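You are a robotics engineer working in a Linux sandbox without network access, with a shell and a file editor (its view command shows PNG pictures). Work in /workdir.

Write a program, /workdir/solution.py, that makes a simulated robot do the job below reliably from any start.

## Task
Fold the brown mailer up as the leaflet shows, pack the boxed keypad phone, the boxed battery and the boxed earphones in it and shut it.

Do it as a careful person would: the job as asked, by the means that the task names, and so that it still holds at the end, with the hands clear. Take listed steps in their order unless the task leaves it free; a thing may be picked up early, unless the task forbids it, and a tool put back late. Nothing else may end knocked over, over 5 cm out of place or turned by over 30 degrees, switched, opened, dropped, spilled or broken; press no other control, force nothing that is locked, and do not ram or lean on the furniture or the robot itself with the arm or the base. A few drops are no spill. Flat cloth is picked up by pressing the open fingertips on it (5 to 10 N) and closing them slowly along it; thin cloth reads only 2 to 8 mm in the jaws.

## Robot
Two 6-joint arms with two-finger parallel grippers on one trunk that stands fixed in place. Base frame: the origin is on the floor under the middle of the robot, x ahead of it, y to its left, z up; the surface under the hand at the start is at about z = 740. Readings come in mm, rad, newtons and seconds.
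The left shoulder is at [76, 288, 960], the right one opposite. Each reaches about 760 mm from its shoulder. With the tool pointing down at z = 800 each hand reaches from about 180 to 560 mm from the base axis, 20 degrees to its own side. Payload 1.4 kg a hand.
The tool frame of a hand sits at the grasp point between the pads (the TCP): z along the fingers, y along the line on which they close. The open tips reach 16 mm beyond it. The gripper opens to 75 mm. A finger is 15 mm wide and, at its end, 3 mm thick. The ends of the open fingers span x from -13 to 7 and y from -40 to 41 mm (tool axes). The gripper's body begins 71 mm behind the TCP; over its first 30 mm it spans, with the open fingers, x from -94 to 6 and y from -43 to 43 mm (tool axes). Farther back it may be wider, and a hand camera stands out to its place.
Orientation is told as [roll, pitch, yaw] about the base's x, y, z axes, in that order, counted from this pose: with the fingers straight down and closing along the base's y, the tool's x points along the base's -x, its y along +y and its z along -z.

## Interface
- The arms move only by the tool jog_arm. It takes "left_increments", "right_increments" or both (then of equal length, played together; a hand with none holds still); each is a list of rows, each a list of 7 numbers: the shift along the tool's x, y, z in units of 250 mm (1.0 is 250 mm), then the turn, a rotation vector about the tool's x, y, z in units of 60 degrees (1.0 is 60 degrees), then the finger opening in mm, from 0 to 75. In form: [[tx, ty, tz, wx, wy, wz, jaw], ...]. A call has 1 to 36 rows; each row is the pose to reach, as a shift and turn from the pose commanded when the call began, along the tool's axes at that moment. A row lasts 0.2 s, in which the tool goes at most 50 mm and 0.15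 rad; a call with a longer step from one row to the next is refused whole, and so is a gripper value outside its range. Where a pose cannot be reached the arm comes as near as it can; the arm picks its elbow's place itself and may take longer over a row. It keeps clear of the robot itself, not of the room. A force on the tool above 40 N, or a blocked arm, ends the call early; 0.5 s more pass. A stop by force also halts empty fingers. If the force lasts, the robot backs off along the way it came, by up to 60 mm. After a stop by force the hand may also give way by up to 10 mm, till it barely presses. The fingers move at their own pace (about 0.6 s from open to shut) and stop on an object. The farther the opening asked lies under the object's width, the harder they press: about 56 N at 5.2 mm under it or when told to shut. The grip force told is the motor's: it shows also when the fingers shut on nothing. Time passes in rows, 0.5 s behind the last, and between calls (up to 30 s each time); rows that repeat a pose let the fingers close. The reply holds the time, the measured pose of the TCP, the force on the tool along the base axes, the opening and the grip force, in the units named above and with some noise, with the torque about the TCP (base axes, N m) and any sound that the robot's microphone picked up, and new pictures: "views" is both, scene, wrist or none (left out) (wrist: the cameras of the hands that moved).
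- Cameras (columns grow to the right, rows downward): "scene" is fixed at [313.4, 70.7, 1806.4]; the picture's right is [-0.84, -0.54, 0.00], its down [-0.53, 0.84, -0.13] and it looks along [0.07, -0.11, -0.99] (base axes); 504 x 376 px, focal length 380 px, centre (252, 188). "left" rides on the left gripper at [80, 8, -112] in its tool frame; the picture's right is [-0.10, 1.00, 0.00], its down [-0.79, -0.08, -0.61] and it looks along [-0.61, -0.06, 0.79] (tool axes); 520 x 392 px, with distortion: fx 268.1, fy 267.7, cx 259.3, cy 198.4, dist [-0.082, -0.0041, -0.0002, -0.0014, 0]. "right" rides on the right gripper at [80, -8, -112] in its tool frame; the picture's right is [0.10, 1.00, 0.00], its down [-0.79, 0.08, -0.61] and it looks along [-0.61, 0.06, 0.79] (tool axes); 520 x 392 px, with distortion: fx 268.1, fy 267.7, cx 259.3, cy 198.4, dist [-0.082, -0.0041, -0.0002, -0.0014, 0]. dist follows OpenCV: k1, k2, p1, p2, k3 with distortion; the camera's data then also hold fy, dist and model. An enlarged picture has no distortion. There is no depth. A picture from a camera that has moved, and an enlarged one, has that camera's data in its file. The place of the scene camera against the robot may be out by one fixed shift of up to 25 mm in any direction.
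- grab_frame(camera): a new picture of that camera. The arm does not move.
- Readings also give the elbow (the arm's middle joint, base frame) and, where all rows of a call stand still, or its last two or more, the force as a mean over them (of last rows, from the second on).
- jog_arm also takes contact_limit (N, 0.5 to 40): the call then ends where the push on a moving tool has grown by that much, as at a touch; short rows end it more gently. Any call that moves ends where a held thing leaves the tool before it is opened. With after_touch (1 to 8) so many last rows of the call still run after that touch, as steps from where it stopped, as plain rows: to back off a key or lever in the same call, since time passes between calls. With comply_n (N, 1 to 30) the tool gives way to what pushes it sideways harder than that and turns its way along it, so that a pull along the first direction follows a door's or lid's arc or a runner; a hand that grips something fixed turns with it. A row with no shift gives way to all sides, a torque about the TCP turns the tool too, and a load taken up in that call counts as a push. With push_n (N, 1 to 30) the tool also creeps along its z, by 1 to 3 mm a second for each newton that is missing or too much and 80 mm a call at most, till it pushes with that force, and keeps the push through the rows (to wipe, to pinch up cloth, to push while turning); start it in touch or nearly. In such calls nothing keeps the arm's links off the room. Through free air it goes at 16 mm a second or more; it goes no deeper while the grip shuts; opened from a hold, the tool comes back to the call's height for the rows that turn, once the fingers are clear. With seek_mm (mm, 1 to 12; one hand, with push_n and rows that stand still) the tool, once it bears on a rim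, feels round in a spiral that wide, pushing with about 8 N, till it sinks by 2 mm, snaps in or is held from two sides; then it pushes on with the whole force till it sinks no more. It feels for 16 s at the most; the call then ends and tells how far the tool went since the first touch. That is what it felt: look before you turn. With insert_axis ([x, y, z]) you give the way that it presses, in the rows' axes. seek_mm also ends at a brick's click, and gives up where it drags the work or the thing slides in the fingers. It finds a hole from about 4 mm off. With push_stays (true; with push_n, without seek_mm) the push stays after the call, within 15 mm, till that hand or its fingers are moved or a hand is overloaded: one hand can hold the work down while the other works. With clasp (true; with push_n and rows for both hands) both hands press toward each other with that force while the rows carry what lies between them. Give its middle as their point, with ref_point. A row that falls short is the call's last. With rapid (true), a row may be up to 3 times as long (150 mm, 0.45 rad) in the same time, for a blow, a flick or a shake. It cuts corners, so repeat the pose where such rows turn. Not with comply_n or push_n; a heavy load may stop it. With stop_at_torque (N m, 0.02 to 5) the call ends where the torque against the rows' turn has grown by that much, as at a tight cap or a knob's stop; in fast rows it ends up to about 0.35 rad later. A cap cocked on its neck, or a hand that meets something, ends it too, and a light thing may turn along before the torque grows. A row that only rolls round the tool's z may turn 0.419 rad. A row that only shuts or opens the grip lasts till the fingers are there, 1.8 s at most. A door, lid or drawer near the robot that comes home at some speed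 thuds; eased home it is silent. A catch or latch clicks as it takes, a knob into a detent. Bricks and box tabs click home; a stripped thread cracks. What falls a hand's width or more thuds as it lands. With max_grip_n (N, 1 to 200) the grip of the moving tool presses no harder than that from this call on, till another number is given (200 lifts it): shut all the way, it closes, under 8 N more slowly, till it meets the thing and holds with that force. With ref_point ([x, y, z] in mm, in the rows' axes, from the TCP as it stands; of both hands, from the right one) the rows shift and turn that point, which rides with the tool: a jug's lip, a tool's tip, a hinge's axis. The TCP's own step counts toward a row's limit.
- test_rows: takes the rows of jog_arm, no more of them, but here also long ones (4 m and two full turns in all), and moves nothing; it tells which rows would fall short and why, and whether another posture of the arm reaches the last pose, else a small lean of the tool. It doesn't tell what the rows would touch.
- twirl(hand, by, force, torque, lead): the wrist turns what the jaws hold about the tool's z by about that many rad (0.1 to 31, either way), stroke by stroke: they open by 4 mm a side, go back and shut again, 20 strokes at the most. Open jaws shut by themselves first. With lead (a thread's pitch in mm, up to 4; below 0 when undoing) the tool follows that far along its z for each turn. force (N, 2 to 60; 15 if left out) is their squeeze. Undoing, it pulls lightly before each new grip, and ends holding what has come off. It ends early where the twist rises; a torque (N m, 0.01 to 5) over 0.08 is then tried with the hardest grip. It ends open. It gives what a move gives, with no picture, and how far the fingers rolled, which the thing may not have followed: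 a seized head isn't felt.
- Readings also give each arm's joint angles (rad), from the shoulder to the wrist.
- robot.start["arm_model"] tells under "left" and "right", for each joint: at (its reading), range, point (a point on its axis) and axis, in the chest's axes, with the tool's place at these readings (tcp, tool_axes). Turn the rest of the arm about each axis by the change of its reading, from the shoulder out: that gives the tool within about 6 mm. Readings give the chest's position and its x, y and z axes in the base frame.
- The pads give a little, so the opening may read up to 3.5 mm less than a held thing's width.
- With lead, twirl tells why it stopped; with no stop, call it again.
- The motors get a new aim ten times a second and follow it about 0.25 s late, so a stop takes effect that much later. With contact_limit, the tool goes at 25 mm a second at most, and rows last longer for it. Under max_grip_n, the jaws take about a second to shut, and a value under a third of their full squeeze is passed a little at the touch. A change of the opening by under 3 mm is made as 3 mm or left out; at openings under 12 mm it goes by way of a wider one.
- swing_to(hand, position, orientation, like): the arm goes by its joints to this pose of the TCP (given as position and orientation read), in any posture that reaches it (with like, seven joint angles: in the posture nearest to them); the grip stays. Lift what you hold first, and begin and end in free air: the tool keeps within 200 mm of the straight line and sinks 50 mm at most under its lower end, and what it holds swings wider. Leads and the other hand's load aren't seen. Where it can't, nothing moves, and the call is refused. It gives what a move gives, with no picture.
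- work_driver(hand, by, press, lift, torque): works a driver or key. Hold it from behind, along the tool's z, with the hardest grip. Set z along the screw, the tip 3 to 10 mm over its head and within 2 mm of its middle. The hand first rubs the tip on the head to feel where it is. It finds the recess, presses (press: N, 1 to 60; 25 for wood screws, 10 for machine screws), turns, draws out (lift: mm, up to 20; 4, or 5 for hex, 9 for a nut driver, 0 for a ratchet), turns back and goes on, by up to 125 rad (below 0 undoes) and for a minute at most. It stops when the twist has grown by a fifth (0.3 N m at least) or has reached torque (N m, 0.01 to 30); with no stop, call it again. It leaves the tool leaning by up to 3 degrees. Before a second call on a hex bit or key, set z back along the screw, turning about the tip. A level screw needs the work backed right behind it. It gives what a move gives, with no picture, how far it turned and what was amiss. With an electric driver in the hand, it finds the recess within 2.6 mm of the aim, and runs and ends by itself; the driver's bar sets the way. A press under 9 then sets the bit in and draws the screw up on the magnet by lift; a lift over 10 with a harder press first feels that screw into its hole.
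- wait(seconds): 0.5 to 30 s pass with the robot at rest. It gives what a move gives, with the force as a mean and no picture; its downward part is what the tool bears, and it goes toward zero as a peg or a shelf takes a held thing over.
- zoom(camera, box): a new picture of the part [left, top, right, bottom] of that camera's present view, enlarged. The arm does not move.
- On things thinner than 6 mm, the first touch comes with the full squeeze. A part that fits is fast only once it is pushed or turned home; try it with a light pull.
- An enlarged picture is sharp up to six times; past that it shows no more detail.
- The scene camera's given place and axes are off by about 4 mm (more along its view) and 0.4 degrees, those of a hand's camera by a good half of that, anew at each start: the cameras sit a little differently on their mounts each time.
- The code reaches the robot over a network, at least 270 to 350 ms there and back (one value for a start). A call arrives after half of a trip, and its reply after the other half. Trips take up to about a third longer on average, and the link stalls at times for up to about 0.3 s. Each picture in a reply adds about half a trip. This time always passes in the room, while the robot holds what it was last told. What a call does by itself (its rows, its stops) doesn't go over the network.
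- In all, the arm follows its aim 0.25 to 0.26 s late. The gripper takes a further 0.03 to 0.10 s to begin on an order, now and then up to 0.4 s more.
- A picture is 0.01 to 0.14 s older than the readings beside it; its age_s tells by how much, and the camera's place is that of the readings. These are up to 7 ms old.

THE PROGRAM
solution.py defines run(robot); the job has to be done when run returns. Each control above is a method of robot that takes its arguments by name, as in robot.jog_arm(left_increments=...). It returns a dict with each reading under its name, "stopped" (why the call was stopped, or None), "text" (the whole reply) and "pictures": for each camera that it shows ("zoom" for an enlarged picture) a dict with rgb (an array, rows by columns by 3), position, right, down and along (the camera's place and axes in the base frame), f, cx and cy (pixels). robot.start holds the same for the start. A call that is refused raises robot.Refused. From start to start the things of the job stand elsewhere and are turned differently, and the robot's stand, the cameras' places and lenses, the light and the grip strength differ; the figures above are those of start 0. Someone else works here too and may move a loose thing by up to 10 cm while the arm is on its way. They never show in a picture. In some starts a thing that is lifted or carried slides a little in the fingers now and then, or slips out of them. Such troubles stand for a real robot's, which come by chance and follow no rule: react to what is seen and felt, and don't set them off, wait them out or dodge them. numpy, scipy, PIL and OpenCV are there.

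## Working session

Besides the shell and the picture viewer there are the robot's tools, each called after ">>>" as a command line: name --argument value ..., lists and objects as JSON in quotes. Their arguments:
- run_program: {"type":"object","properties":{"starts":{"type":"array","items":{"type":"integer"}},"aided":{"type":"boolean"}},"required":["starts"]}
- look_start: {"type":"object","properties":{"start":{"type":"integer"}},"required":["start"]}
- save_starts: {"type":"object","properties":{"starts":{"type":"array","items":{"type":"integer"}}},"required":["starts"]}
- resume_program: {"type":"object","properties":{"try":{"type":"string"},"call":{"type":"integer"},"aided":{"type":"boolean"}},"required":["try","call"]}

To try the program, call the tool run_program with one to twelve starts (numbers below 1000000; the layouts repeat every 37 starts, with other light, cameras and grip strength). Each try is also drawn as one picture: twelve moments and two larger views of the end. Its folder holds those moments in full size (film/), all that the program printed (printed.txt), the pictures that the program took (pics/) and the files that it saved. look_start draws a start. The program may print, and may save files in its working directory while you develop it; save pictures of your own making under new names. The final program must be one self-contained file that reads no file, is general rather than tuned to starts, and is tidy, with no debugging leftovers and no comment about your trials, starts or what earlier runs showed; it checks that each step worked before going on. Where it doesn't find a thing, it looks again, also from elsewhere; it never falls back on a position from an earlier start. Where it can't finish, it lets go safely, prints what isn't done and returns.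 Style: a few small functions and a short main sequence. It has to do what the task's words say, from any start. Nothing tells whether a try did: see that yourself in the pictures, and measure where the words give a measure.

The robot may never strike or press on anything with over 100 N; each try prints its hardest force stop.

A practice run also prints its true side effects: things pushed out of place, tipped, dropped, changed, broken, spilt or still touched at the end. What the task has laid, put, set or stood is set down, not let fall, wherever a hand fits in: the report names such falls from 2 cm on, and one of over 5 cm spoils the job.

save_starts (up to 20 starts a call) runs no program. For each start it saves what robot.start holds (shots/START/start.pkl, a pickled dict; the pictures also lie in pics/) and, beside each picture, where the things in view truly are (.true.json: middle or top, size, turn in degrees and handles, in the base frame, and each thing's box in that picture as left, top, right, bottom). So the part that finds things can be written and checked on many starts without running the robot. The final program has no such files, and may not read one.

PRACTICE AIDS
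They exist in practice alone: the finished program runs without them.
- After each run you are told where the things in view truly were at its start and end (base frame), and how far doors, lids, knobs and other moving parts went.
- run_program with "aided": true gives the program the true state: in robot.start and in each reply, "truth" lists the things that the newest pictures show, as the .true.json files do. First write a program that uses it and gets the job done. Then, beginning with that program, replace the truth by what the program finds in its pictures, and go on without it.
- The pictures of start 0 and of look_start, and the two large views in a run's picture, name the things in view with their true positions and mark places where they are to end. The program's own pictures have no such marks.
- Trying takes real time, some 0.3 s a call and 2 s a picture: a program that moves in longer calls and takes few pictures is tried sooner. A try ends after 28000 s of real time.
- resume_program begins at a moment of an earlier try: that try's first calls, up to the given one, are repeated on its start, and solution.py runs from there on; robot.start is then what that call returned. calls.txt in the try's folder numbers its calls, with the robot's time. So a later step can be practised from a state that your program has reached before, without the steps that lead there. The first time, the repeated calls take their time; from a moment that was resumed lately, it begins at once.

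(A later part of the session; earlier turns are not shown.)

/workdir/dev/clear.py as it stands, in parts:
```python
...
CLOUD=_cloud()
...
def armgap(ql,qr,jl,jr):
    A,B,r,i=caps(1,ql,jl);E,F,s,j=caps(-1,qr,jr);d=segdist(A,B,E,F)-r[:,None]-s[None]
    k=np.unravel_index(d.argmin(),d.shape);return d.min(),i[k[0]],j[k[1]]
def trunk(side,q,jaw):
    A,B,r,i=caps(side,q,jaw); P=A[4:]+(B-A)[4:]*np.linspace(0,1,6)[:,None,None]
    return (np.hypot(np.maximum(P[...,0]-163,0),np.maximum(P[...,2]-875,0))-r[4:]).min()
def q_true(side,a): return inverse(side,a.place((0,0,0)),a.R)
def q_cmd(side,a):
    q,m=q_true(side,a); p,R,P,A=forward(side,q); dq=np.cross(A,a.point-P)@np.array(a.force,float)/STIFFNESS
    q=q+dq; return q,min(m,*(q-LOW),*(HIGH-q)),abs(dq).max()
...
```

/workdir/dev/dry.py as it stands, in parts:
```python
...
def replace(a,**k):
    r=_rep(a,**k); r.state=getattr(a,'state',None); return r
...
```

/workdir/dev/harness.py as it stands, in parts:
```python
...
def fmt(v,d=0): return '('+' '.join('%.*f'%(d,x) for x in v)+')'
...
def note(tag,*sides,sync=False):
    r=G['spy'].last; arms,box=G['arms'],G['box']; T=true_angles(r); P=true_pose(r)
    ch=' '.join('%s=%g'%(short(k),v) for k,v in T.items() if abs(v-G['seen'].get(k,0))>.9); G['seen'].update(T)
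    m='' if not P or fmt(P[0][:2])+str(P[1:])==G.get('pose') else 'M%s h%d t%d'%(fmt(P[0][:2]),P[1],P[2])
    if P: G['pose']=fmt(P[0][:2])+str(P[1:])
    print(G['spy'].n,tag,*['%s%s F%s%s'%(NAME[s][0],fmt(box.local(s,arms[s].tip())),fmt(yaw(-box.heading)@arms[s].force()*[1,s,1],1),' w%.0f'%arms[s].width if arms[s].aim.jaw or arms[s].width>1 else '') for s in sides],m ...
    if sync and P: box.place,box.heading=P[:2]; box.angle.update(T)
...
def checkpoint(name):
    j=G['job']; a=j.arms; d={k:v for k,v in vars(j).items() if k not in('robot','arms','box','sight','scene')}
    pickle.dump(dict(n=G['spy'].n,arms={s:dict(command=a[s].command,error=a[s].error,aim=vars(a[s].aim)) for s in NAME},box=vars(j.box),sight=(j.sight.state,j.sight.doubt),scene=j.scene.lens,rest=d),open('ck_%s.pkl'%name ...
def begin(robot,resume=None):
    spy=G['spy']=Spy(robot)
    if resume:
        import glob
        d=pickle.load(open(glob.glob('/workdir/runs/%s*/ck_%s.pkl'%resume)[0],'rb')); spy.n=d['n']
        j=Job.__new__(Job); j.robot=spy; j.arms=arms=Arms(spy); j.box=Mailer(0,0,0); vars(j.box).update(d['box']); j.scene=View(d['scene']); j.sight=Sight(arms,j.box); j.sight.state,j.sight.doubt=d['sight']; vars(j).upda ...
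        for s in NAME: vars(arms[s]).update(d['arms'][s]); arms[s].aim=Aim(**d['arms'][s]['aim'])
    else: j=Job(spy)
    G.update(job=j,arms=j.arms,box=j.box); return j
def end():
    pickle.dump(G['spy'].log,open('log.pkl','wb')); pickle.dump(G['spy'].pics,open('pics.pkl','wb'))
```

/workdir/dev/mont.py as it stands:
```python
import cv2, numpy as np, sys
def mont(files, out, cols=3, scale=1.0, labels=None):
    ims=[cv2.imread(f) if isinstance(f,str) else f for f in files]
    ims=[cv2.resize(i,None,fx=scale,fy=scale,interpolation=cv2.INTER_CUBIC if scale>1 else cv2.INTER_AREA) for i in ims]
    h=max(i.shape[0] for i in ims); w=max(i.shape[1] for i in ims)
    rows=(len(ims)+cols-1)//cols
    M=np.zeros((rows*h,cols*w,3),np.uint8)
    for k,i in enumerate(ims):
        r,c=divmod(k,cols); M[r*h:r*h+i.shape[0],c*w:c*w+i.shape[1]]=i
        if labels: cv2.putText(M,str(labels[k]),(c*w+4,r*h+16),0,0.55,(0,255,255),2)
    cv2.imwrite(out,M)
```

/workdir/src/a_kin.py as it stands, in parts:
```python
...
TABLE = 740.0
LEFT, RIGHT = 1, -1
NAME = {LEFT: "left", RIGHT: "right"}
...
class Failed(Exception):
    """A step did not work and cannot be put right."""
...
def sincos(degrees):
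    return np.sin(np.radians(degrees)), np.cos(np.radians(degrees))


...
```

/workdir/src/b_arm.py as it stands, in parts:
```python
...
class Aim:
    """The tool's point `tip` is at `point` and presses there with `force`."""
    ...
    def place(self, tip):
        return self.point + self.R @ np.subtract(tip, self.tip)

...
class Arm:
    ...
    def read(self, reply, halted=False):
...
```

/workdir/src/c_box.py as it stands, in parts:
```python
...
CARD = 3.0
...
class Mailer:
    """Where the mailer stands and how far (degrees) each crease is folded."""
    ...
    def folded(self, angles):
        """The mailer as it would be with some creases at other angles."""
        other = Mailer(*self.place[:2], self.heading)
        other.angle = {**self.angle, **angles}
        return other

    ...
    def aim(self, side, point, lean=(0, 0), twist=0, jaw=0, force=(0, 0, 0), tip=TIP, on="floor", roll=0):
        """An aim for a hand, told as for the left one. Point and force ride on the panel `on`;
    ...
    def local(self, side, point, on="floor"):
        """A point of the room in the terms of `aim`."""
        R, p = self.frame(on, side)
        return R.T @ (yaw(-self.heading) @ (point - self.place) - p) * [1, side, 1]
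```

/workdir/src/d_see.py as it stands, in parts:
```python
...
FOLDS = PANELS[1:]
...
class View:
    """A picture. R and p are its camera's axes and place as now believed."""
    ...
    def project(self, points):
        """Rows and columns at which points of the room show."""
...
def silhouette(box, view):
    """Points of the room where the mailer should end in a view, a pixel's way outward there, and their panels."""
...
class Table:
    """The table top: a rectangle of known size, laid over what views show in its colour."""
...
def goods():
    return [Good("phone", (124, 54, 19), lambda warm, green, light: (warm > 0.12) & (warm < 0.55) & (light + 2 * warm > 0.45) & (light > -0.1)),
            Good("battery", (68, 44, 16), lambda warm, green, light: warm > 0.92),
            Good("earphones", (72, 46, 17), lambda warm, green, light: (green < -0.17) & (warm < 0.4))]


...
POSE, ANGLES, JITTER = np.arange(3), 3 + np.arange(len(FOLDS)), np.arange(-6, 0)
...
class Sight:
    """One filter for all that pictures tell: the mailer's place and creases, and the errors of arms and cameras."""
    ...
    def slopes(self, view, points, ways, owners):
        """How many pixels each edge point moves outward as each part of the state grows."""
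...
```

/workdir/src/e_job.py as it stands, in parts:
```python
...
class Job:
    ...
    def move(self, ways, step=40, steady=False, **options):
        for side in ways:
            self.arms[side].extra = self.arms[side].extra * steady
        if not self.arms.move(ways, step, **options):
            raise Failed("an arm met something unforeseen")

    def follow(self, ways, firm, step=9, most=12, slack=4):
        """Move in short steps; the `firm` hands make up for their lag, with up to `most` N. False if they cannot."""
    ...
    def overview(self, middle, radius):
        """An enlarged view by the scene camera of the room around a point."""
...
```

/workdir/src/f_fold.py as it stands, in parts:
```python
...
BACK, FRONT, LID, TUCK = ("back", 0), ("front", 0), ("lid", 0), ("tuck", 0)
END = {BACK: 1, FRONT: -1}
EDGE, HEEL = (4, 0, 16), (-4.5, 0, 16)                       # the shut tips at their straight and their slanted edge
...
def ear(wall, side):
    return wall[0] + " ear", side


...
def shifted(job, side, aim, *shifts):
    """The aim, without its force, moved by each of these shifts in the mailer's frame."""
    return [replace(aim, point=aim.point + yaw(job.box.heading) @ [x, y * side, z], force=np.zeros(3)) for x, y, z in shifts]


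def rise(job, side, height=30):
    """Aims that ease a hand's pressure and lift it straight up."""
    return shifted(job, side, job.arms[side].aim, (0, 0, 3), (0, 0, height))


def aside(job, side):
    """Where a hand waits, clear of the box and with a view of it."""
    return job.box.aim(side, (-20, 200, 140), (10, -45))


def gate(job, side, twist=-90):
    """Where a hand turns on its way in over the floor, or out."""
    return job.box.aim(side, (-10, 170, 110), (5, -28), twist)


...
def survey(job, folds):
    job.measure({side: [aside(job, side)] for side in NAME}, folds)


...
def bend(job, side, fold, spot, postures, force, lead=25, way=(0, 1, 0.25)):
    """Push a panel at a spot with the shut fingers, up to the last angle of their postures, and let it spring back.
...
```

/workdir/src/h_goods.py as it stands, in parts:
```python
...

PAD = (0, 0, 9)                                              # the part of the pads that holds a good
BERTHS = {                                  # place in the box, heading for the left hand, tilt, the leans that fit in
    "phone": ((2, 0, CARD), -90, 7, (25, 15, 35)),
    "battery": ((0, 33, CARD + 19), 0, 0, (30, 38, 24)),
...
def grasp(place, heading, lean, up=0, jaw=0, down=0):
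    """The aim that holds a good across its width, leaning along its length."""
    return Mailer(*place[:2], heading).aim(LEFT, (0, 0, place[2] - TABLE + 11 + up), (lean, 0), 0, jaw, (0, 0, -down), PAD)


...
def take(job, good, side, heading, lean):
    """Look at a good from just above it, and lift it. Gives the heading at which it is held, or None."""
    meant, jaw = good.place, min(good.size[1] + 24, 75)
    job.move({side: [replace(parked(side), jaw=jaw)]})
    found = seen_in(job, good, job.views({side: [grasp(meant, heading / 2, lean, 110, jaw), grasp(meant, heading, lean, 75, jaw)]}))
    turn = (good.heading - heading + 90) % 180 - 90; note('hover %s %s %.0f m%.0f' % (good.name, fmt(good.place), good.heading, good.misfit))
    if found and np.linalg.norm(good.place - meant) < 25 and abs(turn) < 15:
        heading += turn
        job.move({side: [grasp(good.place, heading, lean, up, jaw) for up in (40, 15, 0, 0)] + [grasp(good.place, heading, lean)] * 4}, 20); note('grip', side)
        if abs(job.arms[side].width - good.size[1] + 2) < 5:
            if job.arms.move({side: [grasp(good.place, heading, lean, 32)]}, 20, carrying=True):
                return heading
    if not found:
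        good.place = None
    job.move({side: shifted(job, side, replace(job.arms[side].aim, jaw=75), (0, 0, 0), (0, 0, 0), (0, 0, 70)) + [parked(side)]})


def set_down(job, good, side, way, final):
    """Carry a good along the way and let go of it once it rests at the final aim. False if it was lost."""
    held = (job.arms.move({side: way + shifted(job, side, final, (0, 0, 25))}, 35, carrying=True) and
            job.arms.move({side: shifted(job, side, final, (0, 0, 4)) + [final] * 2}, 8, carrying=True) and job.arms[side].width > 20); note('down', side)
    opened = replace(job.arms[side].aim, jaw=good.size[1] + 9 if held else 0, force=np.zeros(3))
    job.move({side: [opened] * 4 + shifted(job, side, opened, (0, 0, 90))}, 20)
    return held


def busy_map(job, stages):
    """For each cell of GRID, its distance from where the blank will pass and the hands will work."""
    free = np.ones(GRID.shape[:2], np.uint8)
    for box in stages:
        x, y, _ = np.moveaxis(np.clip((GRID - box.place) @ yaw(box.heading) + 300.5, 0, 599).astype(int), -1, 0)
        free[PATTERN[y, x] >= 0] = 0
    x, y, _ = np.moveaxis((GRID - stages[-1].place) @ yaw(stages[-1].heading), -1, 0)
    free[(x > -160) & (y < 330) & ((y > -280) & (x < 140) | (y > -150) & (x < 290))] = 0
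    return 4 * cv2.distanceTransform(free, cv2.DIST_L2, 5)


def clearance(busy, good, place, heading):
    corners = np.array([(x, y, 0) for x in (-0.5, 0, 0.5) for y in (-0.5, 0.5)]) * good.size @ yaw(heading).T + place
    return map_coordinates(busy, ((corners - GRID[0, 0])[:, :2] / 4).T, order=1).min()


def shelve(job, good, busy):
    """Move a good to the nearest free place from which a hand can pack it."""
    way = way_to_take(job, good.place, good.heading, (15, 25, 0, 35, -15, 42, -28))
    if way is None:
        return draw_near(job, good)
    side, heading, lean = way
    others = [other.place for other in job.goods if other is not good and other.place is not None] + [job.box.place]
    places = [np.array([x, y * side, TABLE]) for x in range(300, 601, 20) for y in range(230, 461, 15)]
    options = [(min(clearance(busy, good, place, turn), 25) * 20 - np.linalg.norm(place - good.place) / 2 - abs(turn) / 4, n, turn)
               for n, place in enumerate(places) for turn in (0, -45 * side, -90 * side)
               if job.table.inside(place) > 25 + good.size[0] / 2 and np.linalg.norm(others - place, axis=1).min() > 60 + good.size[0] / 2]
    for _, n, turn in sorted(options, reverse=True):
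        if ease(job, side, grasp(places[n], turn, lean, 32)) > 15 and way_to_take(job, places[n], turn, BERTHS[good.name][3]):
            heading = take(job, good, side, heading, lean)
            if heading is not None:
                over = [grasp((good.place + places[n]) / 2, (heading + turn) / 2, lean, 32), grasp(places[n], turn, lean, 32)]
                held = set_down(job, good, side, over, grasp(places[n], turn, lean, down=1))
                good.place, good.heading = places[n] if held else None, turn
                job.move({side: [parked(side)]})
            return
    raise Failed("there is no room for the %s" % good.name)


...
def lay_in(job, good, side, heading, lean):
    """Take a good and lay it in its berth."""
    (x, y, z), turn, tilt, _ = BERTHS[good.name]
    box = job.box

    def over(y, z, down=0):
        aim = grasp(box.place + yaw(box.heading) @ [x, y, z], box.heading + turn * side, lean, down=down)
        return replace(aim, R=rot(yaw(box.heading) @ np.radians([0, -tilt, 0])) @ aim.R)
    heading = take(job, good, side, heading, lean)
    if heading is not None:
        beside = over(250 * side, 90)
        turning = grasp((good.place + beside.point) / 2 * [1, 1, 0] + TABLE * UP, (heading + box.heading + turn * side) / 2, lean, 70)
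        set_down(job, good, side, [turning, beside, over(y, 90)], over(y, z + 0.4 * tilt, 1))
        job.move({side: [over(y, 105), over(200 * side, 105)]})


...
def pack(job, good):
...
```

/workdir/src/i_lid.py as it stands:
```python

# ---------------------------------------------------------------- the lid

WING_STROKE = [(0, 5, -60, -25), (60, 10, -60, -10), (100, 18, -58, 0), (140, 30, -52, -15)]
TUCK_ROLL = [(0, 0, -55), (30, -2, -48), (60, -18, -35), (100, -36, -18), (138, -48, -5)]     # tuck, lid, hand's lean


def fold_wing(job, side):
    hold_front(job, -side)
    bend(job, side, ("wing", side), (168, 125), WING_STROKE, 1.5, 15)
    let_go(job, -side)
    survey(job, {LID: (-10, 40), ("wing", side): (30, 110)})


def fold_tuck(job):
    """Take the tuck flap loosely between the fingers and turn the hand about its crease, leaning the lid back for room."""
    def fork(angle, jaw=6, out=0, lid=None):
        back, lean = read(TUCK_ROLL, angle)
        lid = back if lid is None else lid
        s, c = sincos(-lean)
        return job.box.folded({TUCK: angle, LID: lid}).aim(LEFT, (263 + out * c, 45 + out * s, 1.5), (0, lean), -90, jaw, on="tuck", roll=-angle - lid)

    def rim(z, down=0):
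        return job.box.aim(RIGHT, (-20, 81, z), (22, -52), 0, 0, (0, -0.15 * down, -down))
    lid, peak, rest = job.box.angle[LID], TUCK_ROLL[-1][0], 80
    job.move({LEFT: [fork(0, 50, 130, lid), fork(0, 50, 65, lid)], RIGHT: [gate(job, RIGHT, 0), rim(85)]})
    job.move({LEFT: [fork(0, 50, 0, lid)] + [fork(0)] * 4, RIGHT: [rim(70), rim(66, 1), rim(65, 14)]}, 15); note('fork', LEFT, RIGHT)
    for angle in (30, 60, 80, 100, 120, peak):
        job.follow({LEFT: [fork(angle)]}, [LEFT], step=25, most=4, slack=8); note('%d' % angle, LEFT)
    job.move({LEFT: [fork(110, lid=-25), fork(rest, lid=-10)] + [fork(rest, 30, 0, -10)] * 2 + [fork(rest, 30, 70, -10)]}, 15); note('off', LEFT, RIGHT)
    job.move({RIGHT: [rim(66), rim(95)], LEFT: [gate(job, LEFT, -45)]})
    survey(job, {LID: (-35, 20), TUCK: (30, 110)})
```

```bash
cd /workdir && python - <<'E'
import re
p='src/h_goods.py'; s=open(p).read()
s=s.replace('"phone": ((2, 0, CARD), -90, 7, (25, 15, 35))','"phone": ((12, 0, CARD), -90, 14, (25, 15, 35))')
a=s.index('def set_down'); b=s.index('def busy_map')
s=s[:a]+'''def set_down(job, good, side, way, final):
    """Carry a good along the way and let go of it once it rests at the final aim.
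    Where the way is barred, the good goes back to where it lay. True if it has arrived."""
    def lower(way, end):
        return (job.arms.move({side: way + shifted(job, side, end, (0, 0, 25))}, 35, carrying=True) and
                job.arms.move({side: shifted(job, side, end, (0, 0, 4)) + [end] * 2}, 8, carrying=True))
    arm = job.arms[side]
    back = [*way[::-1], arm.aim], shifted(job, side, arm.aim, (0, 0, -LIFT))[0]
    arrived = lower(way, final); note('down', side)
    if not arrived and arm.width > 20:
        nearest = np.argmin([np.linalg.norm(aim.point - arm.aim.point) for aim in back[0]])
        lower(back[0][nearest:], back[1])
    held = arm.width > 20
    opened = replace(arm.aim, jaw=good.size[1] + 9 if held else 0, force=np.zeros(3))
    job.move({side: [opened] * 4 + shifted(job, side, opened, (0, 0, 90 if held else 20))}, 20)
    return arrived and held


'''+s[b:]
s=s.replace("PAD = (0, 0, 9)                                              # the part of the pads that holds a good\n","PAD = (0, 0, 9)                                              # the part of the pads that holds a good\nLIFT = 32\n")
s=s.replace("grasp(good.place, heading, lean, 32)","grasp(good.place, heading, lean, LIFT)").replace("turn, lean, 32)","turn, lean, LIFT)").replace("/ 2, lean, 32)","/ 2, lean, LIFT)")
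s=s.replace("def clearance(busy","def distance(busy").replace("clearance(busy","distance(busy")
s=s.replace('''        set_down(job, good, side, [turning, beside, over(y, 90)], over(y, z + 0.4 * tilt, 1))
        job.move({side: [over(y, 105), over(200 * side, 105)]})''','''        if set_down(job, good, side, [turning, beside, over(y, 90)], over(y, z + 0.45 * tilt, 1)):
            job.move({side: [over(y, 105)]})
        job.move({side: [over(250 * side, 105)]})''')
open(p,'w').write(s)
open('src/i_lid.py','w').write('''

# ---------------------------------------------------------------- the lid

WING_STROKE = [(0, 5, -60, -25), (60, 10, -60, -10), (100, 18, -58, 0), (135, 30, -52, -15), (168, 40, -42, -45)]
TUCK_ROLL = [(0, 0, -55), (30, -2, -48), (60, -18, -35), (100, -36, -18), (132, -46, -7)]     # tuck, lid, hand's lean


def hold_rim(job, side):
    """Lay a finger across the top of a side wall and press the box down."""
    def finger(z, down=0):
        return job.box.aim(side, (-20, 81, z), (22, -52), 0, 0, (0, -0.15 * down, -down))
    job.move({side: [gate(job, side, 0), finger(85)]})
    job.move({side: [finger(70), finger(66, 1), finger(65, 14)]}, 15)


def fold_wing(job, side):
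    wing = "wing", side
    for _ in range(3):
        hold_rim(job, -side)
        bend(job, side, wing, (168, 125), WING_STROKE, 1.5, 15)
        job.move({-side: rise(job, -side)})
        survey(job, {LID: (-10, 40), wing: (0, 110)})
        if job.box.angle[wing] > 75:
            return
    raise Failed("the lid's %s wing does not stay in" % NAME[side])


def fold_tuck(job):
    """Take the tuck flap loosely between the fingers and turn the hand about its crease, leaning the lid back for room."""
    def fork(angle, jaw=6, out=0, lid=None):
        back, lean = read(TUCK_ROLL, angle)
        lid = back if lid is None else lid
        s, c = sincos(-lean)
        return job.box.folded({TUCK: angle, LID: lid}).aim(LEFT, (263 + out * c, 45 + out * s, 1.5), (0, lean), -90, jaw, on="tuck", roll=-angle - lid)
    lid, peak, rest = job.box.angle[LID], TUCK_ROLL[-1][0], 70
    hold_rim(job, RIGHT)
    job.move({LEFT: [fork(0, 50, 130, lid), fork(0, 50, 65, lid)]})
    job.move({LEFT: [fork(0, 50, 0, lid)] + [fork(0)] * 4}, 15); note('fork', LEFT, RIGHT)
    for angle in (30, 60, 80, 100, 120, peak):
        job.follow({LEFT: [fork(angle)]}, [LEFT], step=25, most=4, slack=8); note('%d' % angle, LEFT)
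    job.move({LEFT: [fork(100, lid=-20), fork(rest, lid=-5)] + [fork(rest, 30, 0, -5)] * 2 + [fork(rest, 30, 70, -5)]}, 15); note('off', LEFT, RIGHT)
    job.move({RIGHT: rise(job, RIGHT), LEFT: [gate(job, LEFT, -45)]})
    survey(job, {LID: (-35, 20), TUCK: (30, 110)})


def tuck_in(job):
    """One finger lowers the lid by its tuck flap and bends the flap in; the other bears on the lid's root against it."""
    def steer(lid, tuck, push=0, along=0, off=0):
        lean = np.interp(lid + tuck, [90, 185], [0, 32])
        return job.box.folded({LID: lid, TUCK: tuck}).aim(LEFT, (269, 12, -3 - off), (lean, -35), -90, 0, (along, 0, push), on="tuck")

    def bear(lid, push=0, off=0):
        return job.box.folded({LID: lid}).aim(RIGHT, (157, 5, -2 - off), (0, -45), -60, 0, (0, 0, push), on="lid")
    lid, tuck = job.box.angle[LID], job.box.angle[TUCK]
    job.move({LEFT: shifted(job, LEFT, steer(lid, tuck), (0, 130, 20), (0, 30, 25), (0, 0, 10))})
    job.follow({LEFT: [steer(lid, tuck + 5, 1)] + [steer(angle, tuck + 15, 2.5) for angle in np.linspace(max(lid, 12), 45, 3)]}, [LEFT], step=15, most=6); note('45', LEFT)
    job.move({RIGHT: shifted(job, RIGHT, bear(45), (0, 150, 50), (10, 20, 20))})
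    job.move({RIGHT: [bear(45, off=5), bear(45, 1), bear(45, 5)]}, 10); note('bear', LEFT, RIGHT)
    for lid, tuck in ((45, 95), (47, 120), (58, 116), (70, 113)):
        job.follow({LEFT: [steer(lid, tuck, 4.5)], RIGHT: [bear(lid, 7)]}, [LEFT], step=12, most=9); note('%d %d' % (lid, tuck), LEFT, RIGHT)
    job.move({LEFT: [steer(70, 113, 1)] + shifted(job, LEFT, steer(70, 113), (-12, 0, 8), (-12, 0, 50))}, 15); note('off', LEFT, RIGHT)
    job.box.angle.update({LID: 72, TUCK: 100})


def press_lid(job):
    def finger(lid, push=0, off=0):
        return job.box.folded({LID: lid}).aim(LEFT, (222, 12, -1 - off), (20, -35), -90, 0, (0, 0, push), on="lid")
    lid = job.box.angle[LID]
    job.move({LEFT: [finger(lid, off=20), finger(lid, 0.5), finger(82, 4), finger(92, 8), finger(92, 8)]}, 10); note('pressed', LEFT, RIGHT)
    job.move({side: rise(job, side, 50) for side in NAME}); note('up', LEFT, RIGHT)
    job.box.angle.update({LID: 88, TUCK: 90})
    survey(job, {LID: (20, 92), TUCK: (40, 110)})
''')
p='dev/harness.py'; s=open(p).read()
s=s.replace("if k not in('robot','arms','box','sight','scene')}","if k not in('robot','arms','box','sight','scene','table','goods')}; d['_t']=vars(j.table); d['_g']=[(g.place,g.heading) for g in j.goods]")
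s=s.replace("vars(j).update(d['rest'])\n","vars(j).update(d['rest'])\n        j.goods=goods()\n        if '_t' in d['rest']:\n            j.table=Table.__new__(Table); vars(j.table).update(j._t)\n            for g,v in zip(j.goods,j._g): g.place,g.heading=v\n        else: j.table=Table([j.scene])\n")
open(p,'w').write(s)
E
cat > dev/x19.py <<'E'
def main(job):
    for good in job.goods: pack(job,good); note('packed '+fmt(job.box.local(LEFT,good.place))+' %.0f'%good.heading)
    checkpoint('packed')
    lids(job)
def lids(job):
    for side in NAME: fold_wing(job,side)
    checkpoint('wings')
    fold_tuck(job); checkpoint('creased')
    tuck_in(job); press_lid(job)
    job.overview(job.box.place,200)
def PRE(job):
    job.box.angle.update({BACK:88,FRONT:89,LID:1,**{ear(w,s):89 for w in END for s in NAME},**{(n,s):a for n,a in (('outer',90),('rim',81),('inner',98)) for s in NAME}}); job.arms.state=dict(job.box.angle); job.move({s:[aside(job,s)] for s in NAME})
    fake_goods(job,int(o.get('k',30)))
RESUME=('051_start30','side-1')
E
./dry x19 at=428,-10,0 f=lids
```

```text
bend:224 l.tip-wL=-8@0
bend:225 l.fing-tuc=-5@7 l.body-tuc=6@7
bend:226 l.fing-tuc=-7@0
bend:224 r.tip-wR=-8@0
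bend:225 r.fing-tuc=-5@7 r.body-tuc=6@7
bend:226 r.fing-tuc=-7@0
fold_tuck:38 l m0.08[0:q4+0]
rows 318 aims 102
```

```bash
cd /workdir/dev && cat > p6.py <<'E'
from dry import *
box=Mailer(428,-10,0); box.angle.update({BACK:89,FRONT:89,LID:1,**{ear(w,s):89 for w in END for s in NAME},**{(n,s):a for n,a in (('outer',90),('rim',81),('inner',98)) for s in NAME}})
for ang in (135,170):
  out=[]
  for lx in (25,32,40,46):
   for ly in (-30,-40,-48,-55):
    for tw in (-90,-65,-45,-20,0,20):
      v=[];m=[];g=[]
      for side in NAME:
        H=box.aim(-side,(-20,81,65),(22,-52),0,0,(0,0,-15)); qh=q_true(-side,H)[0]
        b=box.folded({('wing',side):ang}); a=b.aim(side,(168,125,-4),(lx,ly),tw,0,(0,0,4),EDGE,'wing')
        q,mm,dq=q_cmd(side,a); c=clearance(b,side,a); c={k:d+(0 if k[0] in('tip','fing') else -6) for k,d in c.items() if not(k[1][0]=='w' and k[0] in('tip',))}
        k=min(((d+(4 if k[1][0]=='w' else 0),k) for k,d in c.items())); v.append(k); m.append(min(mm,trunk(side,q,0)/100)); g.append(armgap(*[q,qh][::side],0,0)[0])
      out.append((min(min(v)[0],min(m)*30,min(g)/3),lx,ly,tw,min(v),min(m),min(g)))
  for o in sorted(out,reverse=True)[:8]: print(ang,'%.1f'%o[0],o[1:4],'%.0f %s'%o[4],'m%.2f g%.0f'%o[5:])
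E
python p6.py
```

```text
135 13.3 (46, -55, 20) 13 ('fing', 'wL') m0.49 g159
135 13.0 (46, -55, -90) 13 ('fing', 'wL') m0.43 g148
135 12.8 (46, -48, 20) 13 ('fing', 'wL') m0.65 g158
135 12.4 (40, -55, -90) 12 ('fing', 'wL') m0.56 g150
135 12.3 (46, -55, 0) 12 ('fing', 'wL') m0.53 g158
135 12.2 (46, -55, -65) 12 ('fing', 'wL') m0.51 g152
135 12.0 (46, -40, 20) 12 ('fing', 'wL') m0.67 g158
135 12.0 (46, -55, -45) 12 ('fing', 'wL') m0.54 g155
170 8.5 (46, -55, -65) 9 ('tip', 'lid') m0.55 g161
170 8.3 (46, -48, -65) 8 ('tip', 'lid') m0.68 g160
170 8.2 (46, -30, -90) 8 ('tip', 'lid') m0.78 g115
170 8.1 (40, -30, -90) 8 ('tip', 'lid') m0.86 g121
170 8.1 (46, -40, -65) 8 ('tip', 'lid') m0.74 g152
170 8.0 (46, -40, -90) 8 ('tip', 'lid') m0.69 g133
170 7.9 (40, -40, -90) 8 ('tip', 'lid') m0.76 g140
170 7.9 (40, -55, -65) 8 ('tip', 'lid') m0.72 g163
```

```bash
cd /workdir && sed -i 's/^WING_STROKE = .*/WING_STROKE = [(0, 5, -60, -45), (60, 12, -58, -50), (100, 22, -55, -55), (135, 36, -50, -65), (168, 44, -42, -65)]/' src/i_lid.py && ./dry x19 at=428,-10,0 f=lids show=-14,-10,-9 
```

```text
bend:224 l.tip-wL=-9@0
bend:225 l.tip-wL=-5@0
bend:224 r.tip-wR=-9@0
bend:225 r.tip-wR=-5@0
fold_tuck:38 l m0.08[0:q4+0]
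rows 318 aims 102
```

View /workdir/dev/a.png

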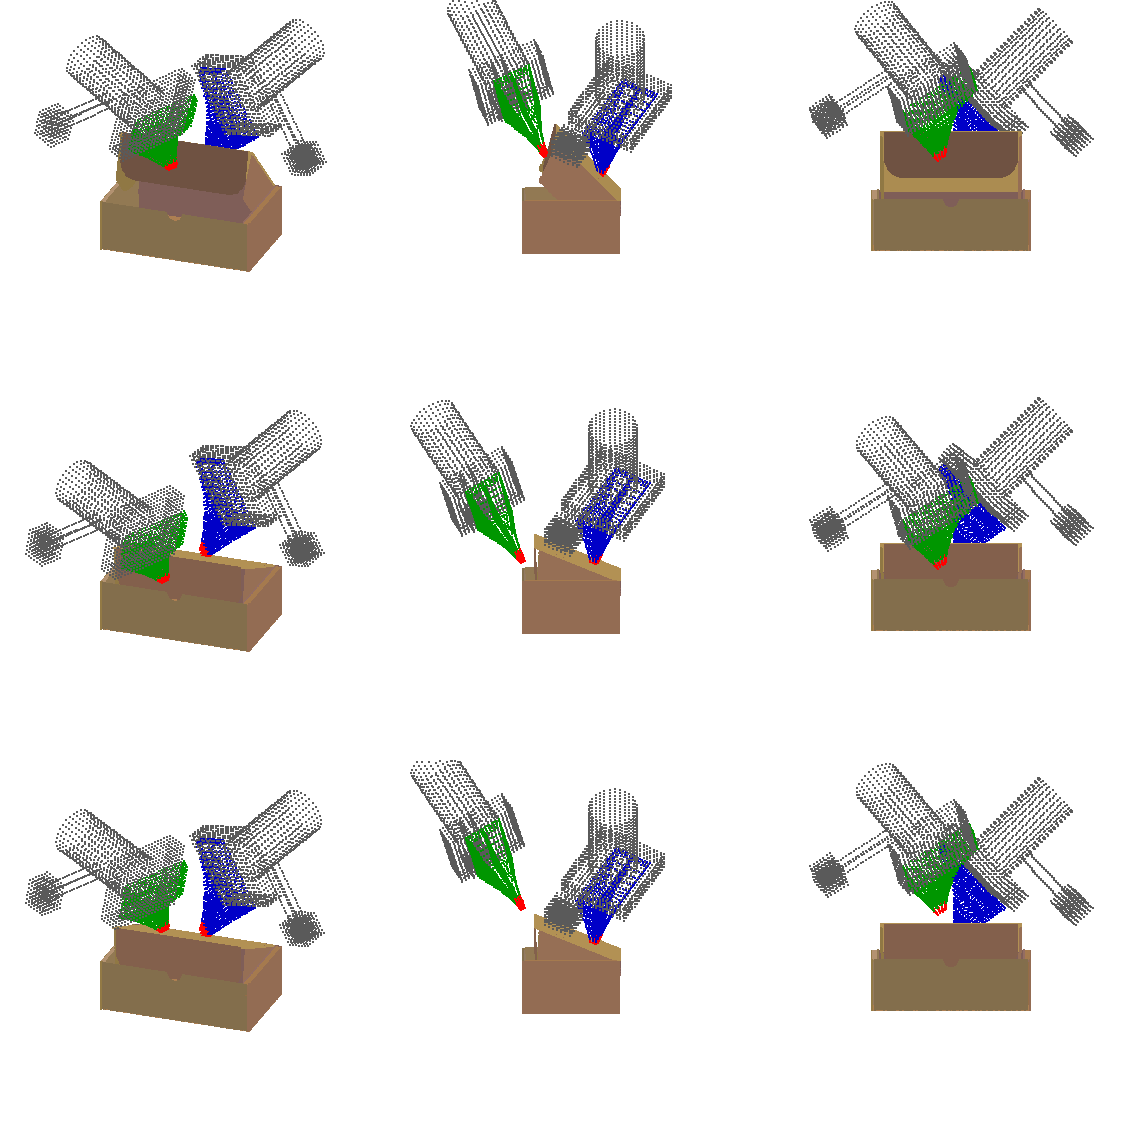

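```bash
cd /workdir && ./mk x19 && tail -3 runs/053_start30/calls.txt; grep -n "^40[0-4]" runs/051_start30/calls.txt | cut -c1-100
```

```text
468 952.1 s jog_arm
469 954.8 s jog_arm
470 957.2 s jog_arm
400:400 766.8 s jog_arm
401:401 771.6 s jog_arm
402:402 775.5 s jog_arm
403:403 776.7 s zoom
```

>>> resume_program --try "051_start30" --call 402 --aided true

```text
start 30: the program ran to its end; ended at 992 s after 101 calls; force stops 0; side effects: none; picture: runs/054_start30/film.png
truly, at the start (base frame, mm): brown mailer middle [409.0, -78.0, 741.0], turned -84.0 degrees; boxed keypad phone middle [569.0, 327.0, 749.0], turned 131.0 degrees; brown mailer inside top [413.0, -78.0, 743.0], turned -84.0 degrees; boxed battery middle [599.0, -274.0, 748.0], turned 30.0 degrees; boxed earphones middle [608.0, -383.0, 748.0], turned -61.0 degrees; brown mailer left front ear middle [308.0, 34.0, 741.0], turned to -0.0 degrees (shut 90.0, open 0.0); brown mailer left outer wall middle [396.0, 51.0, 741.0], turned to -0.0 degrees (shut 90.0, open 0.0); brown mailer left wall top middle [393.0, 86.0, 741.0], turned to 0.0 degrees (shut 90.0, open 0.0); brown mailer left inner wall middle [390.0, 120.0, 741.0], turned to 0.0 degrees (shut 90.0, open 0.0); brown mailer front wall middle [319.0, -87.0, 741.0], turned to 0.0 degrees (shut 90.0, open 0.0); brown mailer left back ear middle [486.0, 51.0, 741.0], turned to 0.0 degrees (shut 90.0, open 0.0); brown mailer back wall middle [499.0, -70.0, 741.0], turned to -0.0 degrees (shut 90.0, open 0.0); brown mailer right front ear middle [332.0, -208.0, 741.0], turned to -0.0 degrees (shut 90.0, open 0.0); brown mailer right outer wall middle [421.0, -208.0, 741.0], turned to -0.0 degrees (shut 90.0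, open 0.0); brown mailer left lid wing middle [577.0, 49.0, 741.0], turned to 0.0 degrees (shut 90.0, open 0.0); brown mailer right inner wall middle [428.0, -277.0, 741.0], turned to 0.0 degrees (shut 90.0, open 0.0)
truly, at the end (base frame, mm): brown mailer middle [424.0, -11.0, 741.0], turned -80.0 degrees; boxed keypad phone middle [432.0, -1.0, 752.0], turned 100.0 degrees; brown mailer inside top [428.0, -10.0, 743.0], turned -80.0 degrees; boxed battery middle [414.0, 19.0, 770.0], turned 10.0 degrees; boxed earphones middle [421.0, -46.0, 770.0], turned 10.0 degrees; brown mailer right lid wing middle [500.0, -110.0, 863.0], turned to -1.2 degrees (shut 90.0, open 0.0); brown mailer left lid wing middle [444.0, 82.0, 862.0], turned to 87.4 degrees (shut 90.0, open 0.0); brown mailer right wall top middle [440.0, -105.0, 804.0], turned to 94.0 degrees (shut 90.0, open 0.0); brown mailer left wall top middle [408.0, 83.0, 805.0], turned to 85.6 degrees (shut 90.0, open 0.0); brown mailer right outer wall middle [440.0, -108.0, 773.0], turned to 89.6 degrees (shut 90.0, open 0.0); brown mailer right inner wall middle [439.0, -101.0, 773.0], turned to 85.3 degrees (shut 90.0, open 0.0); brown mailer left outer wall middle [408.0, 86.0, 773.0], turned to 89.6 degrees (shut 90.0, open 0.0); brown mailer left inner wall middle [409.0, 79.0, 774.0], turned to 93.8 degrees (shut 90.0, open 0.0); brown mailer lid middle [481.0, -1.0, 862.0], turned to 2.7 degrees (shut 90.0, open 0.0); brown mailer tuck flap middle [478.0, -2.0, 947.0], turned to 1.3 degrees (shut 90.0, open 0.0); brown mailer front wall middle [366.0, -21.0, 773.0], turned to 89.6 degrees (shut 90.0, open 0.0)
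truly, parts that move: brown mailer left front ear turns from 90 (shut) to 0 (open) degrees: -0 at the start, -0 to 89.5 on the way, 89.5 at the end; brown mailer left outer wall turns from 90 (shut) to 0 (open) degrees: -0 at the start, -0 to 89.9 on the way, 89.6 at the end; brown mailer left wall top turns from 90 (shut) to 0 (open) degrees: 0 at the start, 0 to 85.6 on the way, 85.6 at the end; brown mailer left inner wall turns from 90 (shut) to 0 (open) degrees: 0 at the start, 0 to 98.9 on the way, 93.8 at the end; brown mailer front wall turns from 90 (shut) to 0 (open) degrees: 0 at the start, 0 to 89.6 on the way, 89.6 at the end; brown mailer left back ear turns from 90 (shut) to 0 (open) degrees: 0 at the start, 0 to 89.5 on the way, 89.5 at the end; brown mailer back wall turns from 90 (shut) to 0 (open) degrees: -0 at the start, -0 to 91.1 on the way, 89.2 at the end; brown mailer right front ear turns from 90 (shut) to 0 (open) degrees: -0 at the start, -0 to 90 on the way, 89.5 at the end
405  see 448 (430.1 -9.4) -0.6 /(445 -14) -1 
407 hover phone (559 325 740) 132 m9 M(445 -14) h-1 t0 wR=1.2 rR=80.8 oR=89.6 feR=89.5 iR=98.5 beR=89.5 lid=1.1 wL=1.2 fro=89.5 bac=89.1
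408 grip l(126 338 13) F(0.1 -0.2 -0.8) w53  
411 down l(10 2 24) F(1.5 -0.9 -3.6) w53  iL=98.9 oL=89.6 rL=80.4
416 packed (16 1 3) 90 M(443 -13) h0 t0 
420  see 446 (427.9 -9.3) -0.1 /(443 -13) 0 
422 hover battery (589 -272 740) 30 m3  beL=89.5
423 grip r(158 261 11) F(0.2 -0.3 -0.1) w43  
426 down r(-4 -34 37) F(1.7 -0.6 -3.5) w43  
431 packed (1 29 22) 0  feL=89.5
434  see 453 (427.3 -9.2) -0.0 /(443 -13) 0 
436 hover earphones (600 -377 740) 120 m1  
437 grip r(171 368 10) F(-0.3 -0.3 0.2) w43  
440 down r(-5 33 34) F(1.3 -0.3 -3.1) w43  
445 packed (-2 -39 22) 180  
== checkpoint packed 445 t=887
449 at l(80 124 106) F(0.0 -0.1 -0.1)  rR=91.2 iR=88.2
468 peak l(55 68 124) F(5.9 -9.2 -9.6) M(436 -15) h3 t3 rR=94.1 wL=44.5 iR=86.1 rL=85.6 wR=-5 lid=17 iL=93.7 tuc=2.3
469 off l(28 175 149) F(-0.1 0.2 0.7) M(424 -11) h10 t0 wL=23.7 wR=-1.2 lid=5.7 bac=91.1
471  see 303 (408.6 -5.7) 9.6 /(424 -11) 10 lid=14.4/5.7 wL=53.2/23.7
475 at l(37 122 106) F(-0.1 -0.9 -0.2)  wL=27.8
484 peak l(41 51 107) F(2.0 -1.1 -1.0)  wL=154.8 lid=1.2
485 off l(17 174 140) F(-0.2 0.7 1.1)  wL=81.4 bac=89.1 lid=2.7
487  see 446 (408.4 -6.1) 10.0 /(424 -11) 10 lid=9.2/2.7 wL=71.4/81.4
491 at l(29 114 107) F(0.0 -0.6 -0.5)  
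500 peak l(45 51 109) F(2.9 -1.8 -1.5)  wL=158.9 lid=1.1
501 off l(20 174 144) F(-0.8 1.1 0.8)  wL=87.4 lid=2.7
503  see 436 (408.6 -6.0) 9.9 /(424 -11) 10 lid=9.5/2.7 wL=67.2/87.4
FAILED the lid's left wing does not stay in
```

```bash
cd /workdir && cat dev/hist.py; ls runs/054_start30/pics | grep png | tail -12
```

```text
import pickle,sys,glob,numpy as np
run=glob.glob('/workdir/runs/%s*'%sys.argv[1])[0]; L=pickle.load(open(run+'/log.pkl','rb'))
for r in L:
    T={t['name'].replace('brown mailer ',''):t.get('now') for t in r.get('truth') or []}
    v=[T.get(k) for k in sys.argv[2:]]
    if v!=globals().get('last') and any(x is not None for x in v): print(r['n'],'%.0f'%r.get('time',0),*v,end=' | '); last=v
494_zoom.png
495_left.png
495_right.png
498_right.png
506_left.png
506_right.png
534_left.png
534_right.png
551_left.png
551_right.png
567_left.png
567_right.png
```

```bash
cd /workdir && cat > dev/lg.py <<'E'
import pickle,sys,glob,numpy as np
run=glob.glob('/workdir/runs/%s*'%sys.argv[1])[0]; L=pickle.load(open(run+'/log.pkl','rb'))
a,b=map(int,sys.argv[2:4]); side=sys.argv[4]
for r in L:
    if a<=r['n']<=b:
        T={t['name'].replace('brown mailer ',''):t.get('now') for t in r.get('truth') or []}
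        print(r['n'],r.get(side+'_position'),r.get(side+'_force'),[T.get(k) for k in sys.argv[5:]],[l for l in r['text'].split('\n') if 'leant' in l])
E
python dev/lg.py 054 449 468 left "left lid wing" lid "tuck flap"; python - <<'E'
import sys; sys.path.insert(0,'/workdir/dev')
from mont import mont
import cv2
mont([cv2.imread('/workdir/runs/054_start30/pics/%s.png'%n) for n in ('534_left','534_right','567_left','567_right')],'/workdir/dev/a.png',2)
E
```

```text
449 [518.9, 120.3, 858.9] [2.9, 0.6, -1.2] [1.2, 0.6, None] []
450 [506.8, 120.0, 860.1] [6.8, 0.9, -1.4] [2.1, None, None] []
451 [497.1, 121.6, 861.5] [7.3, 1.3, -2.2] [6.1, None, None] []
452 [488.9, 120.5, 867.1] [8.1, 2.7, -2.1] [9.3, None, None] []
453 [480.2, 111.4, 872.3] [4.2, 0.9, -3.0] [15.5, 4.5, None] []
454 [478.6, 111.1, 871.4] [1.1, 2.6, 1.1] [16.2, 4.6, None] []
455 [474.6, 106.7, 870.8] [2.5, 2.6, -0.7] [16.0, 6.1, None] []
456 [466.5, 93.5, 873.5] [3.3, 2.6, 0.0] [23.0, 8.0, None] []
457 [465.9, 80.2, 877.9] [3.8, 3.3, -0.2] [31.9, 9.8, -0.0] []
458 [465.0, 79.8, 877.7] [2.0, 4.6, 0.6] [31.8, 10.0, None] []
459 [464.2, 79.9, 877.7] [3.0, 4.3, 0.7] [31.5, 10.0, None] []
460 [463.8, 79.9, 877.4] [1.7, 4.6, 1.0] [31.2, 10.2, None] []
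461 [466.0, 69.2, 881.3] [-0.4, 8.0, 2.6] [43.3, 13.6, -0.0] []
462 [466.2, 69.0, 881.5] [-0.9, 7.3, 4.7] [43.3, 13.6, -0.0] []
463 [466.7, 69.0, 881.6] [2.1, 6.5, 3.6] [43.1, 13.6, -0.0] []
464 [466.8, 69.1, 881.5] [0.9, 6.9, 2.3] [43.1, 13.5, -0.0] []
465 [480.3, 59.7, 891.5] [1.0, 9.7, 3.8] [44.4, 16.6, 2.3] []
466 [480.0, 58.9, 891.6] [2.6, 7.0, 5.1] [44.5, 16.7, 2.3] []
467 [479.3, 58.2, 891.9] [4.0, 7.2, 4.5] [44.6, 16.9, 2.3] []
468 [479.0, 58.4, 891.5] [2.3, 6.9, 4.4] [44.5, 17.0, 2.3] []
```

View /workdir/dev/a.png

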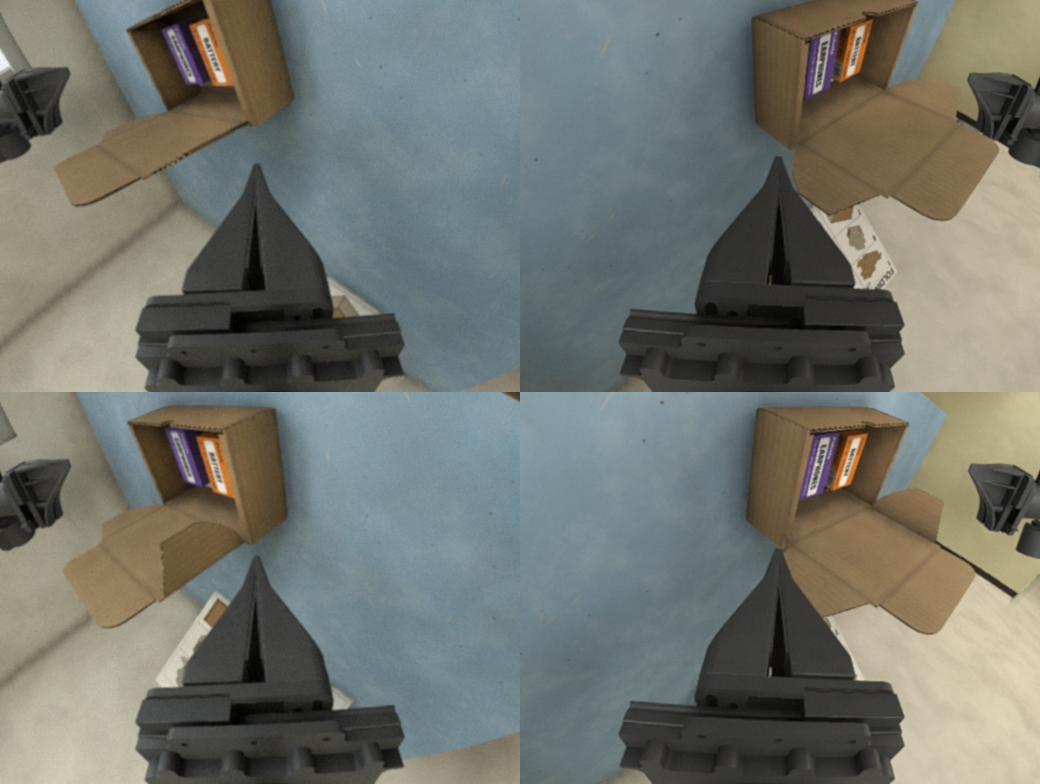

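```bash
cd /workdir/dev && cat > p7.py <<'E'
from dry import *
import itertools
box=Mailer(428,-10,0); box.angle.update({BACK:89,FRONT:89,LID:1,**{ear(w,s):89 for w in END for s in NAME},**{(n,s):a for n,a in (('outer',90),('rim',85),('inner',95)) for s in NAME}})
WL,WR=('wing',1),('wing',-1)
STATES=[({WL:78,WR:0},[WL,LID]),({WL:78,WR:78,TUCK:60},[WL,LID,TUCK]),({WL:88,WR:88,TUCK:70,LID:35},[LID,TUCK]),({WL:88,WR:88,TUCK:95,LID:80},[LID])]
def mkview(side,a):
    p=a.place((0,0,0))+a.R@[80,8*side,-112]; R=a.R@np.array([[-.1*side,1,0],[-.79,-.08*side,-.61],[-.61,-.06*side,.79]]).T
    v=View.__new__(View); v.R,v.p=R,p; v.told=R,p; v.arm=None; v.lens=dict(f=268,cx=259,cy=198,dist=[-.082,0,0,0,0]); return v
class A: arm={}
def mask(side,jaw):
    a=Aim(np.zeros(3),np.eye(3),jaw); v=mkview(side,a); m=np.zeros((392,520),'u1')
    for n,sg in (('f',1),('f',-1),('b',0)):
        P=(np.r_[CLOUD['tip'],CLOUD['fing']]+[0,jaw/2,0])*[1,sg,1] if n=='f' else CLOUD['body']
        r,c=v.project(P+a.place((0,0,0))); cv2.fillConvexPoly(m,cv2.convexHull(np.int32(np.c_[c,r])),1)
    return cv2.dilate(m,np.ones((15,15)))
M={(s,j):mask(s,j) for s in NAME for j in (0,75)}
def info(b,side,a):
    v=mkview(side,a); S=Sight(A,b); pts,ways,own=silhouette(b,v); r,c=v.project(pts); ok=(r>8)&(r<384)&(c>8)&(c<512)&((pts-v.p)@v.R[:,2]>0)
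    ray=pts-v.p; g=v.p+ray*((TABLE-v.p[2])/np.minimum(ray[:,2],-1e-3))[:,None]
    ok&=(g[:,0]>300)&(g[:,0]<760)&(abs(g[:,1])<400); ok[ok]=M[side,a.jaw][r[ok].astype(int),c[ok].astype(int)]==0
    J=S.slopes(v,pts[ok],ways[ok],own[ok]); return J,S
def score(pose):
    out=[]
    for st,folds in STATES:
        b=box.folded(st); idx=np.r_[0,1,2,ANGLES[[FOLDS.index(f) for f in folds]]]; n=len(idx); H=np.diag(np.r_[[1/15**2]*2,1/36,[1/20**2]*(n-3),([1/2**2]*3+[1/.008**2]*3)*2])
        for k,side in enumerate(NAME):
            J,S=info(b,side,b.aim(side,*pose)); K=np.zeros((len(J),n+12)); K[:,:n]=J[:,idx]; K[:,n+6*k:n+6*k+6]=J[:,-6:]; H=H+K.T@K/9
        out+=list(np.sqrt(np.diag(np.linalg.inv(H)))[3:n])
    return np.array(out)
print('aside',score(((-20,200,140),(10,-45),0,0)))
rng=np.random.default_rng(0); res=[]
while len(res)<250:
    pose=((rng.choice([-90,-60,-30,0,30]),rng.choice([90,120,150,180,210]),rng.choice([150,180,210,240,270])),(rng.choice([-15,0,15]),rng.choice([0,-15,-30])),rng.choice([0,-30,-60,-90]),rng.choice([0,75]))
    good=True; Q={}
    for side in NAME:
        a=box.aim(side,*pose); q,m=q_true(side,a); Q[side]=q
        if m<.25 or trunk(side,q,75)<20 or min(min(clearance(box.folded(st),side,a).values()) for st in ({},STATES[1][0],STATES[2][0]))<25: good=False;break
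    if good and armgap(Q[1],Q[-1],75,75)[0]>35:
        s=score(pose); res.append((np.sqrt((s**2).mean()),pose,s))
for r in sorted(res,key=lambda r:r[0])[:12]: print('%.2f'%r[0],np.r_[r[1][0],r[1][1],r[1][2:]],r[2])
E
time python p7.py
```

```text
aside [18.28  1.4  17.94  1.03 20.    0.45 20.    0.48]
1.78 [-90  90 270   0 -30   0   0] [2.75 0.59 2.8  0.59 1.53 0.37 2.49 0.69]
1.78 [-90  90 270   0 -30   0   0] [2.75 0.59 2.8  0.59 1.53 0.37 2.49 0.69]
1.84 [-60 150 270  15 -15   0  75] [3.1  0.57 3.12 0.44 1.27 0.34 2.27 0.64]
1.89 [  0 120 240  15 -15   0   0] [3.13 0.75 3.08 0.56 1.21 0.42 2.55 0.62]
1.93 [-30 150 270  15 -15   0   0] [3.25 0.58 3.23 0.47 1.22 0.36 2.5  0.66]
2.01 [  0 120 270  15 -15 -30  75] [3.49 0.48 3.45 0.43 1.29 0.45 2.36 0.62]
2.07 [-30 120 270  15 -15 -90  75] [3.65 0.39 3.79 0.36 1.49 0.4  1.88 0.65]
2.11 [  0 120 270  15 -15 -60   0] [3.69 0.42 3.78 0.43 1.63 0.41 1.98 0.65]
2.11 [  0 120 270  15 -15 -60   0] [3.69 0.42 3.78 0.43 1.63 0.41 1.98 0.65]
2.25 [-60  90 240   0 -30   0  75] [3.18 0.71 3.15 0.45 3.81 0.34 2.18 0.6 ]
2.28 [ 30 120 240  15 -15 -60   0] [3.73 0.49 3.93 0.47 2.99 0.42 1.54 0.62]
2.43 [  0  90 270  15 -30 -60  75] [3.88 0.55 3.79 0.47 3.59 0.44 1.99 0.64]
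real	0m21.513s
user	0m21.421s
sys	0m0.236s
```

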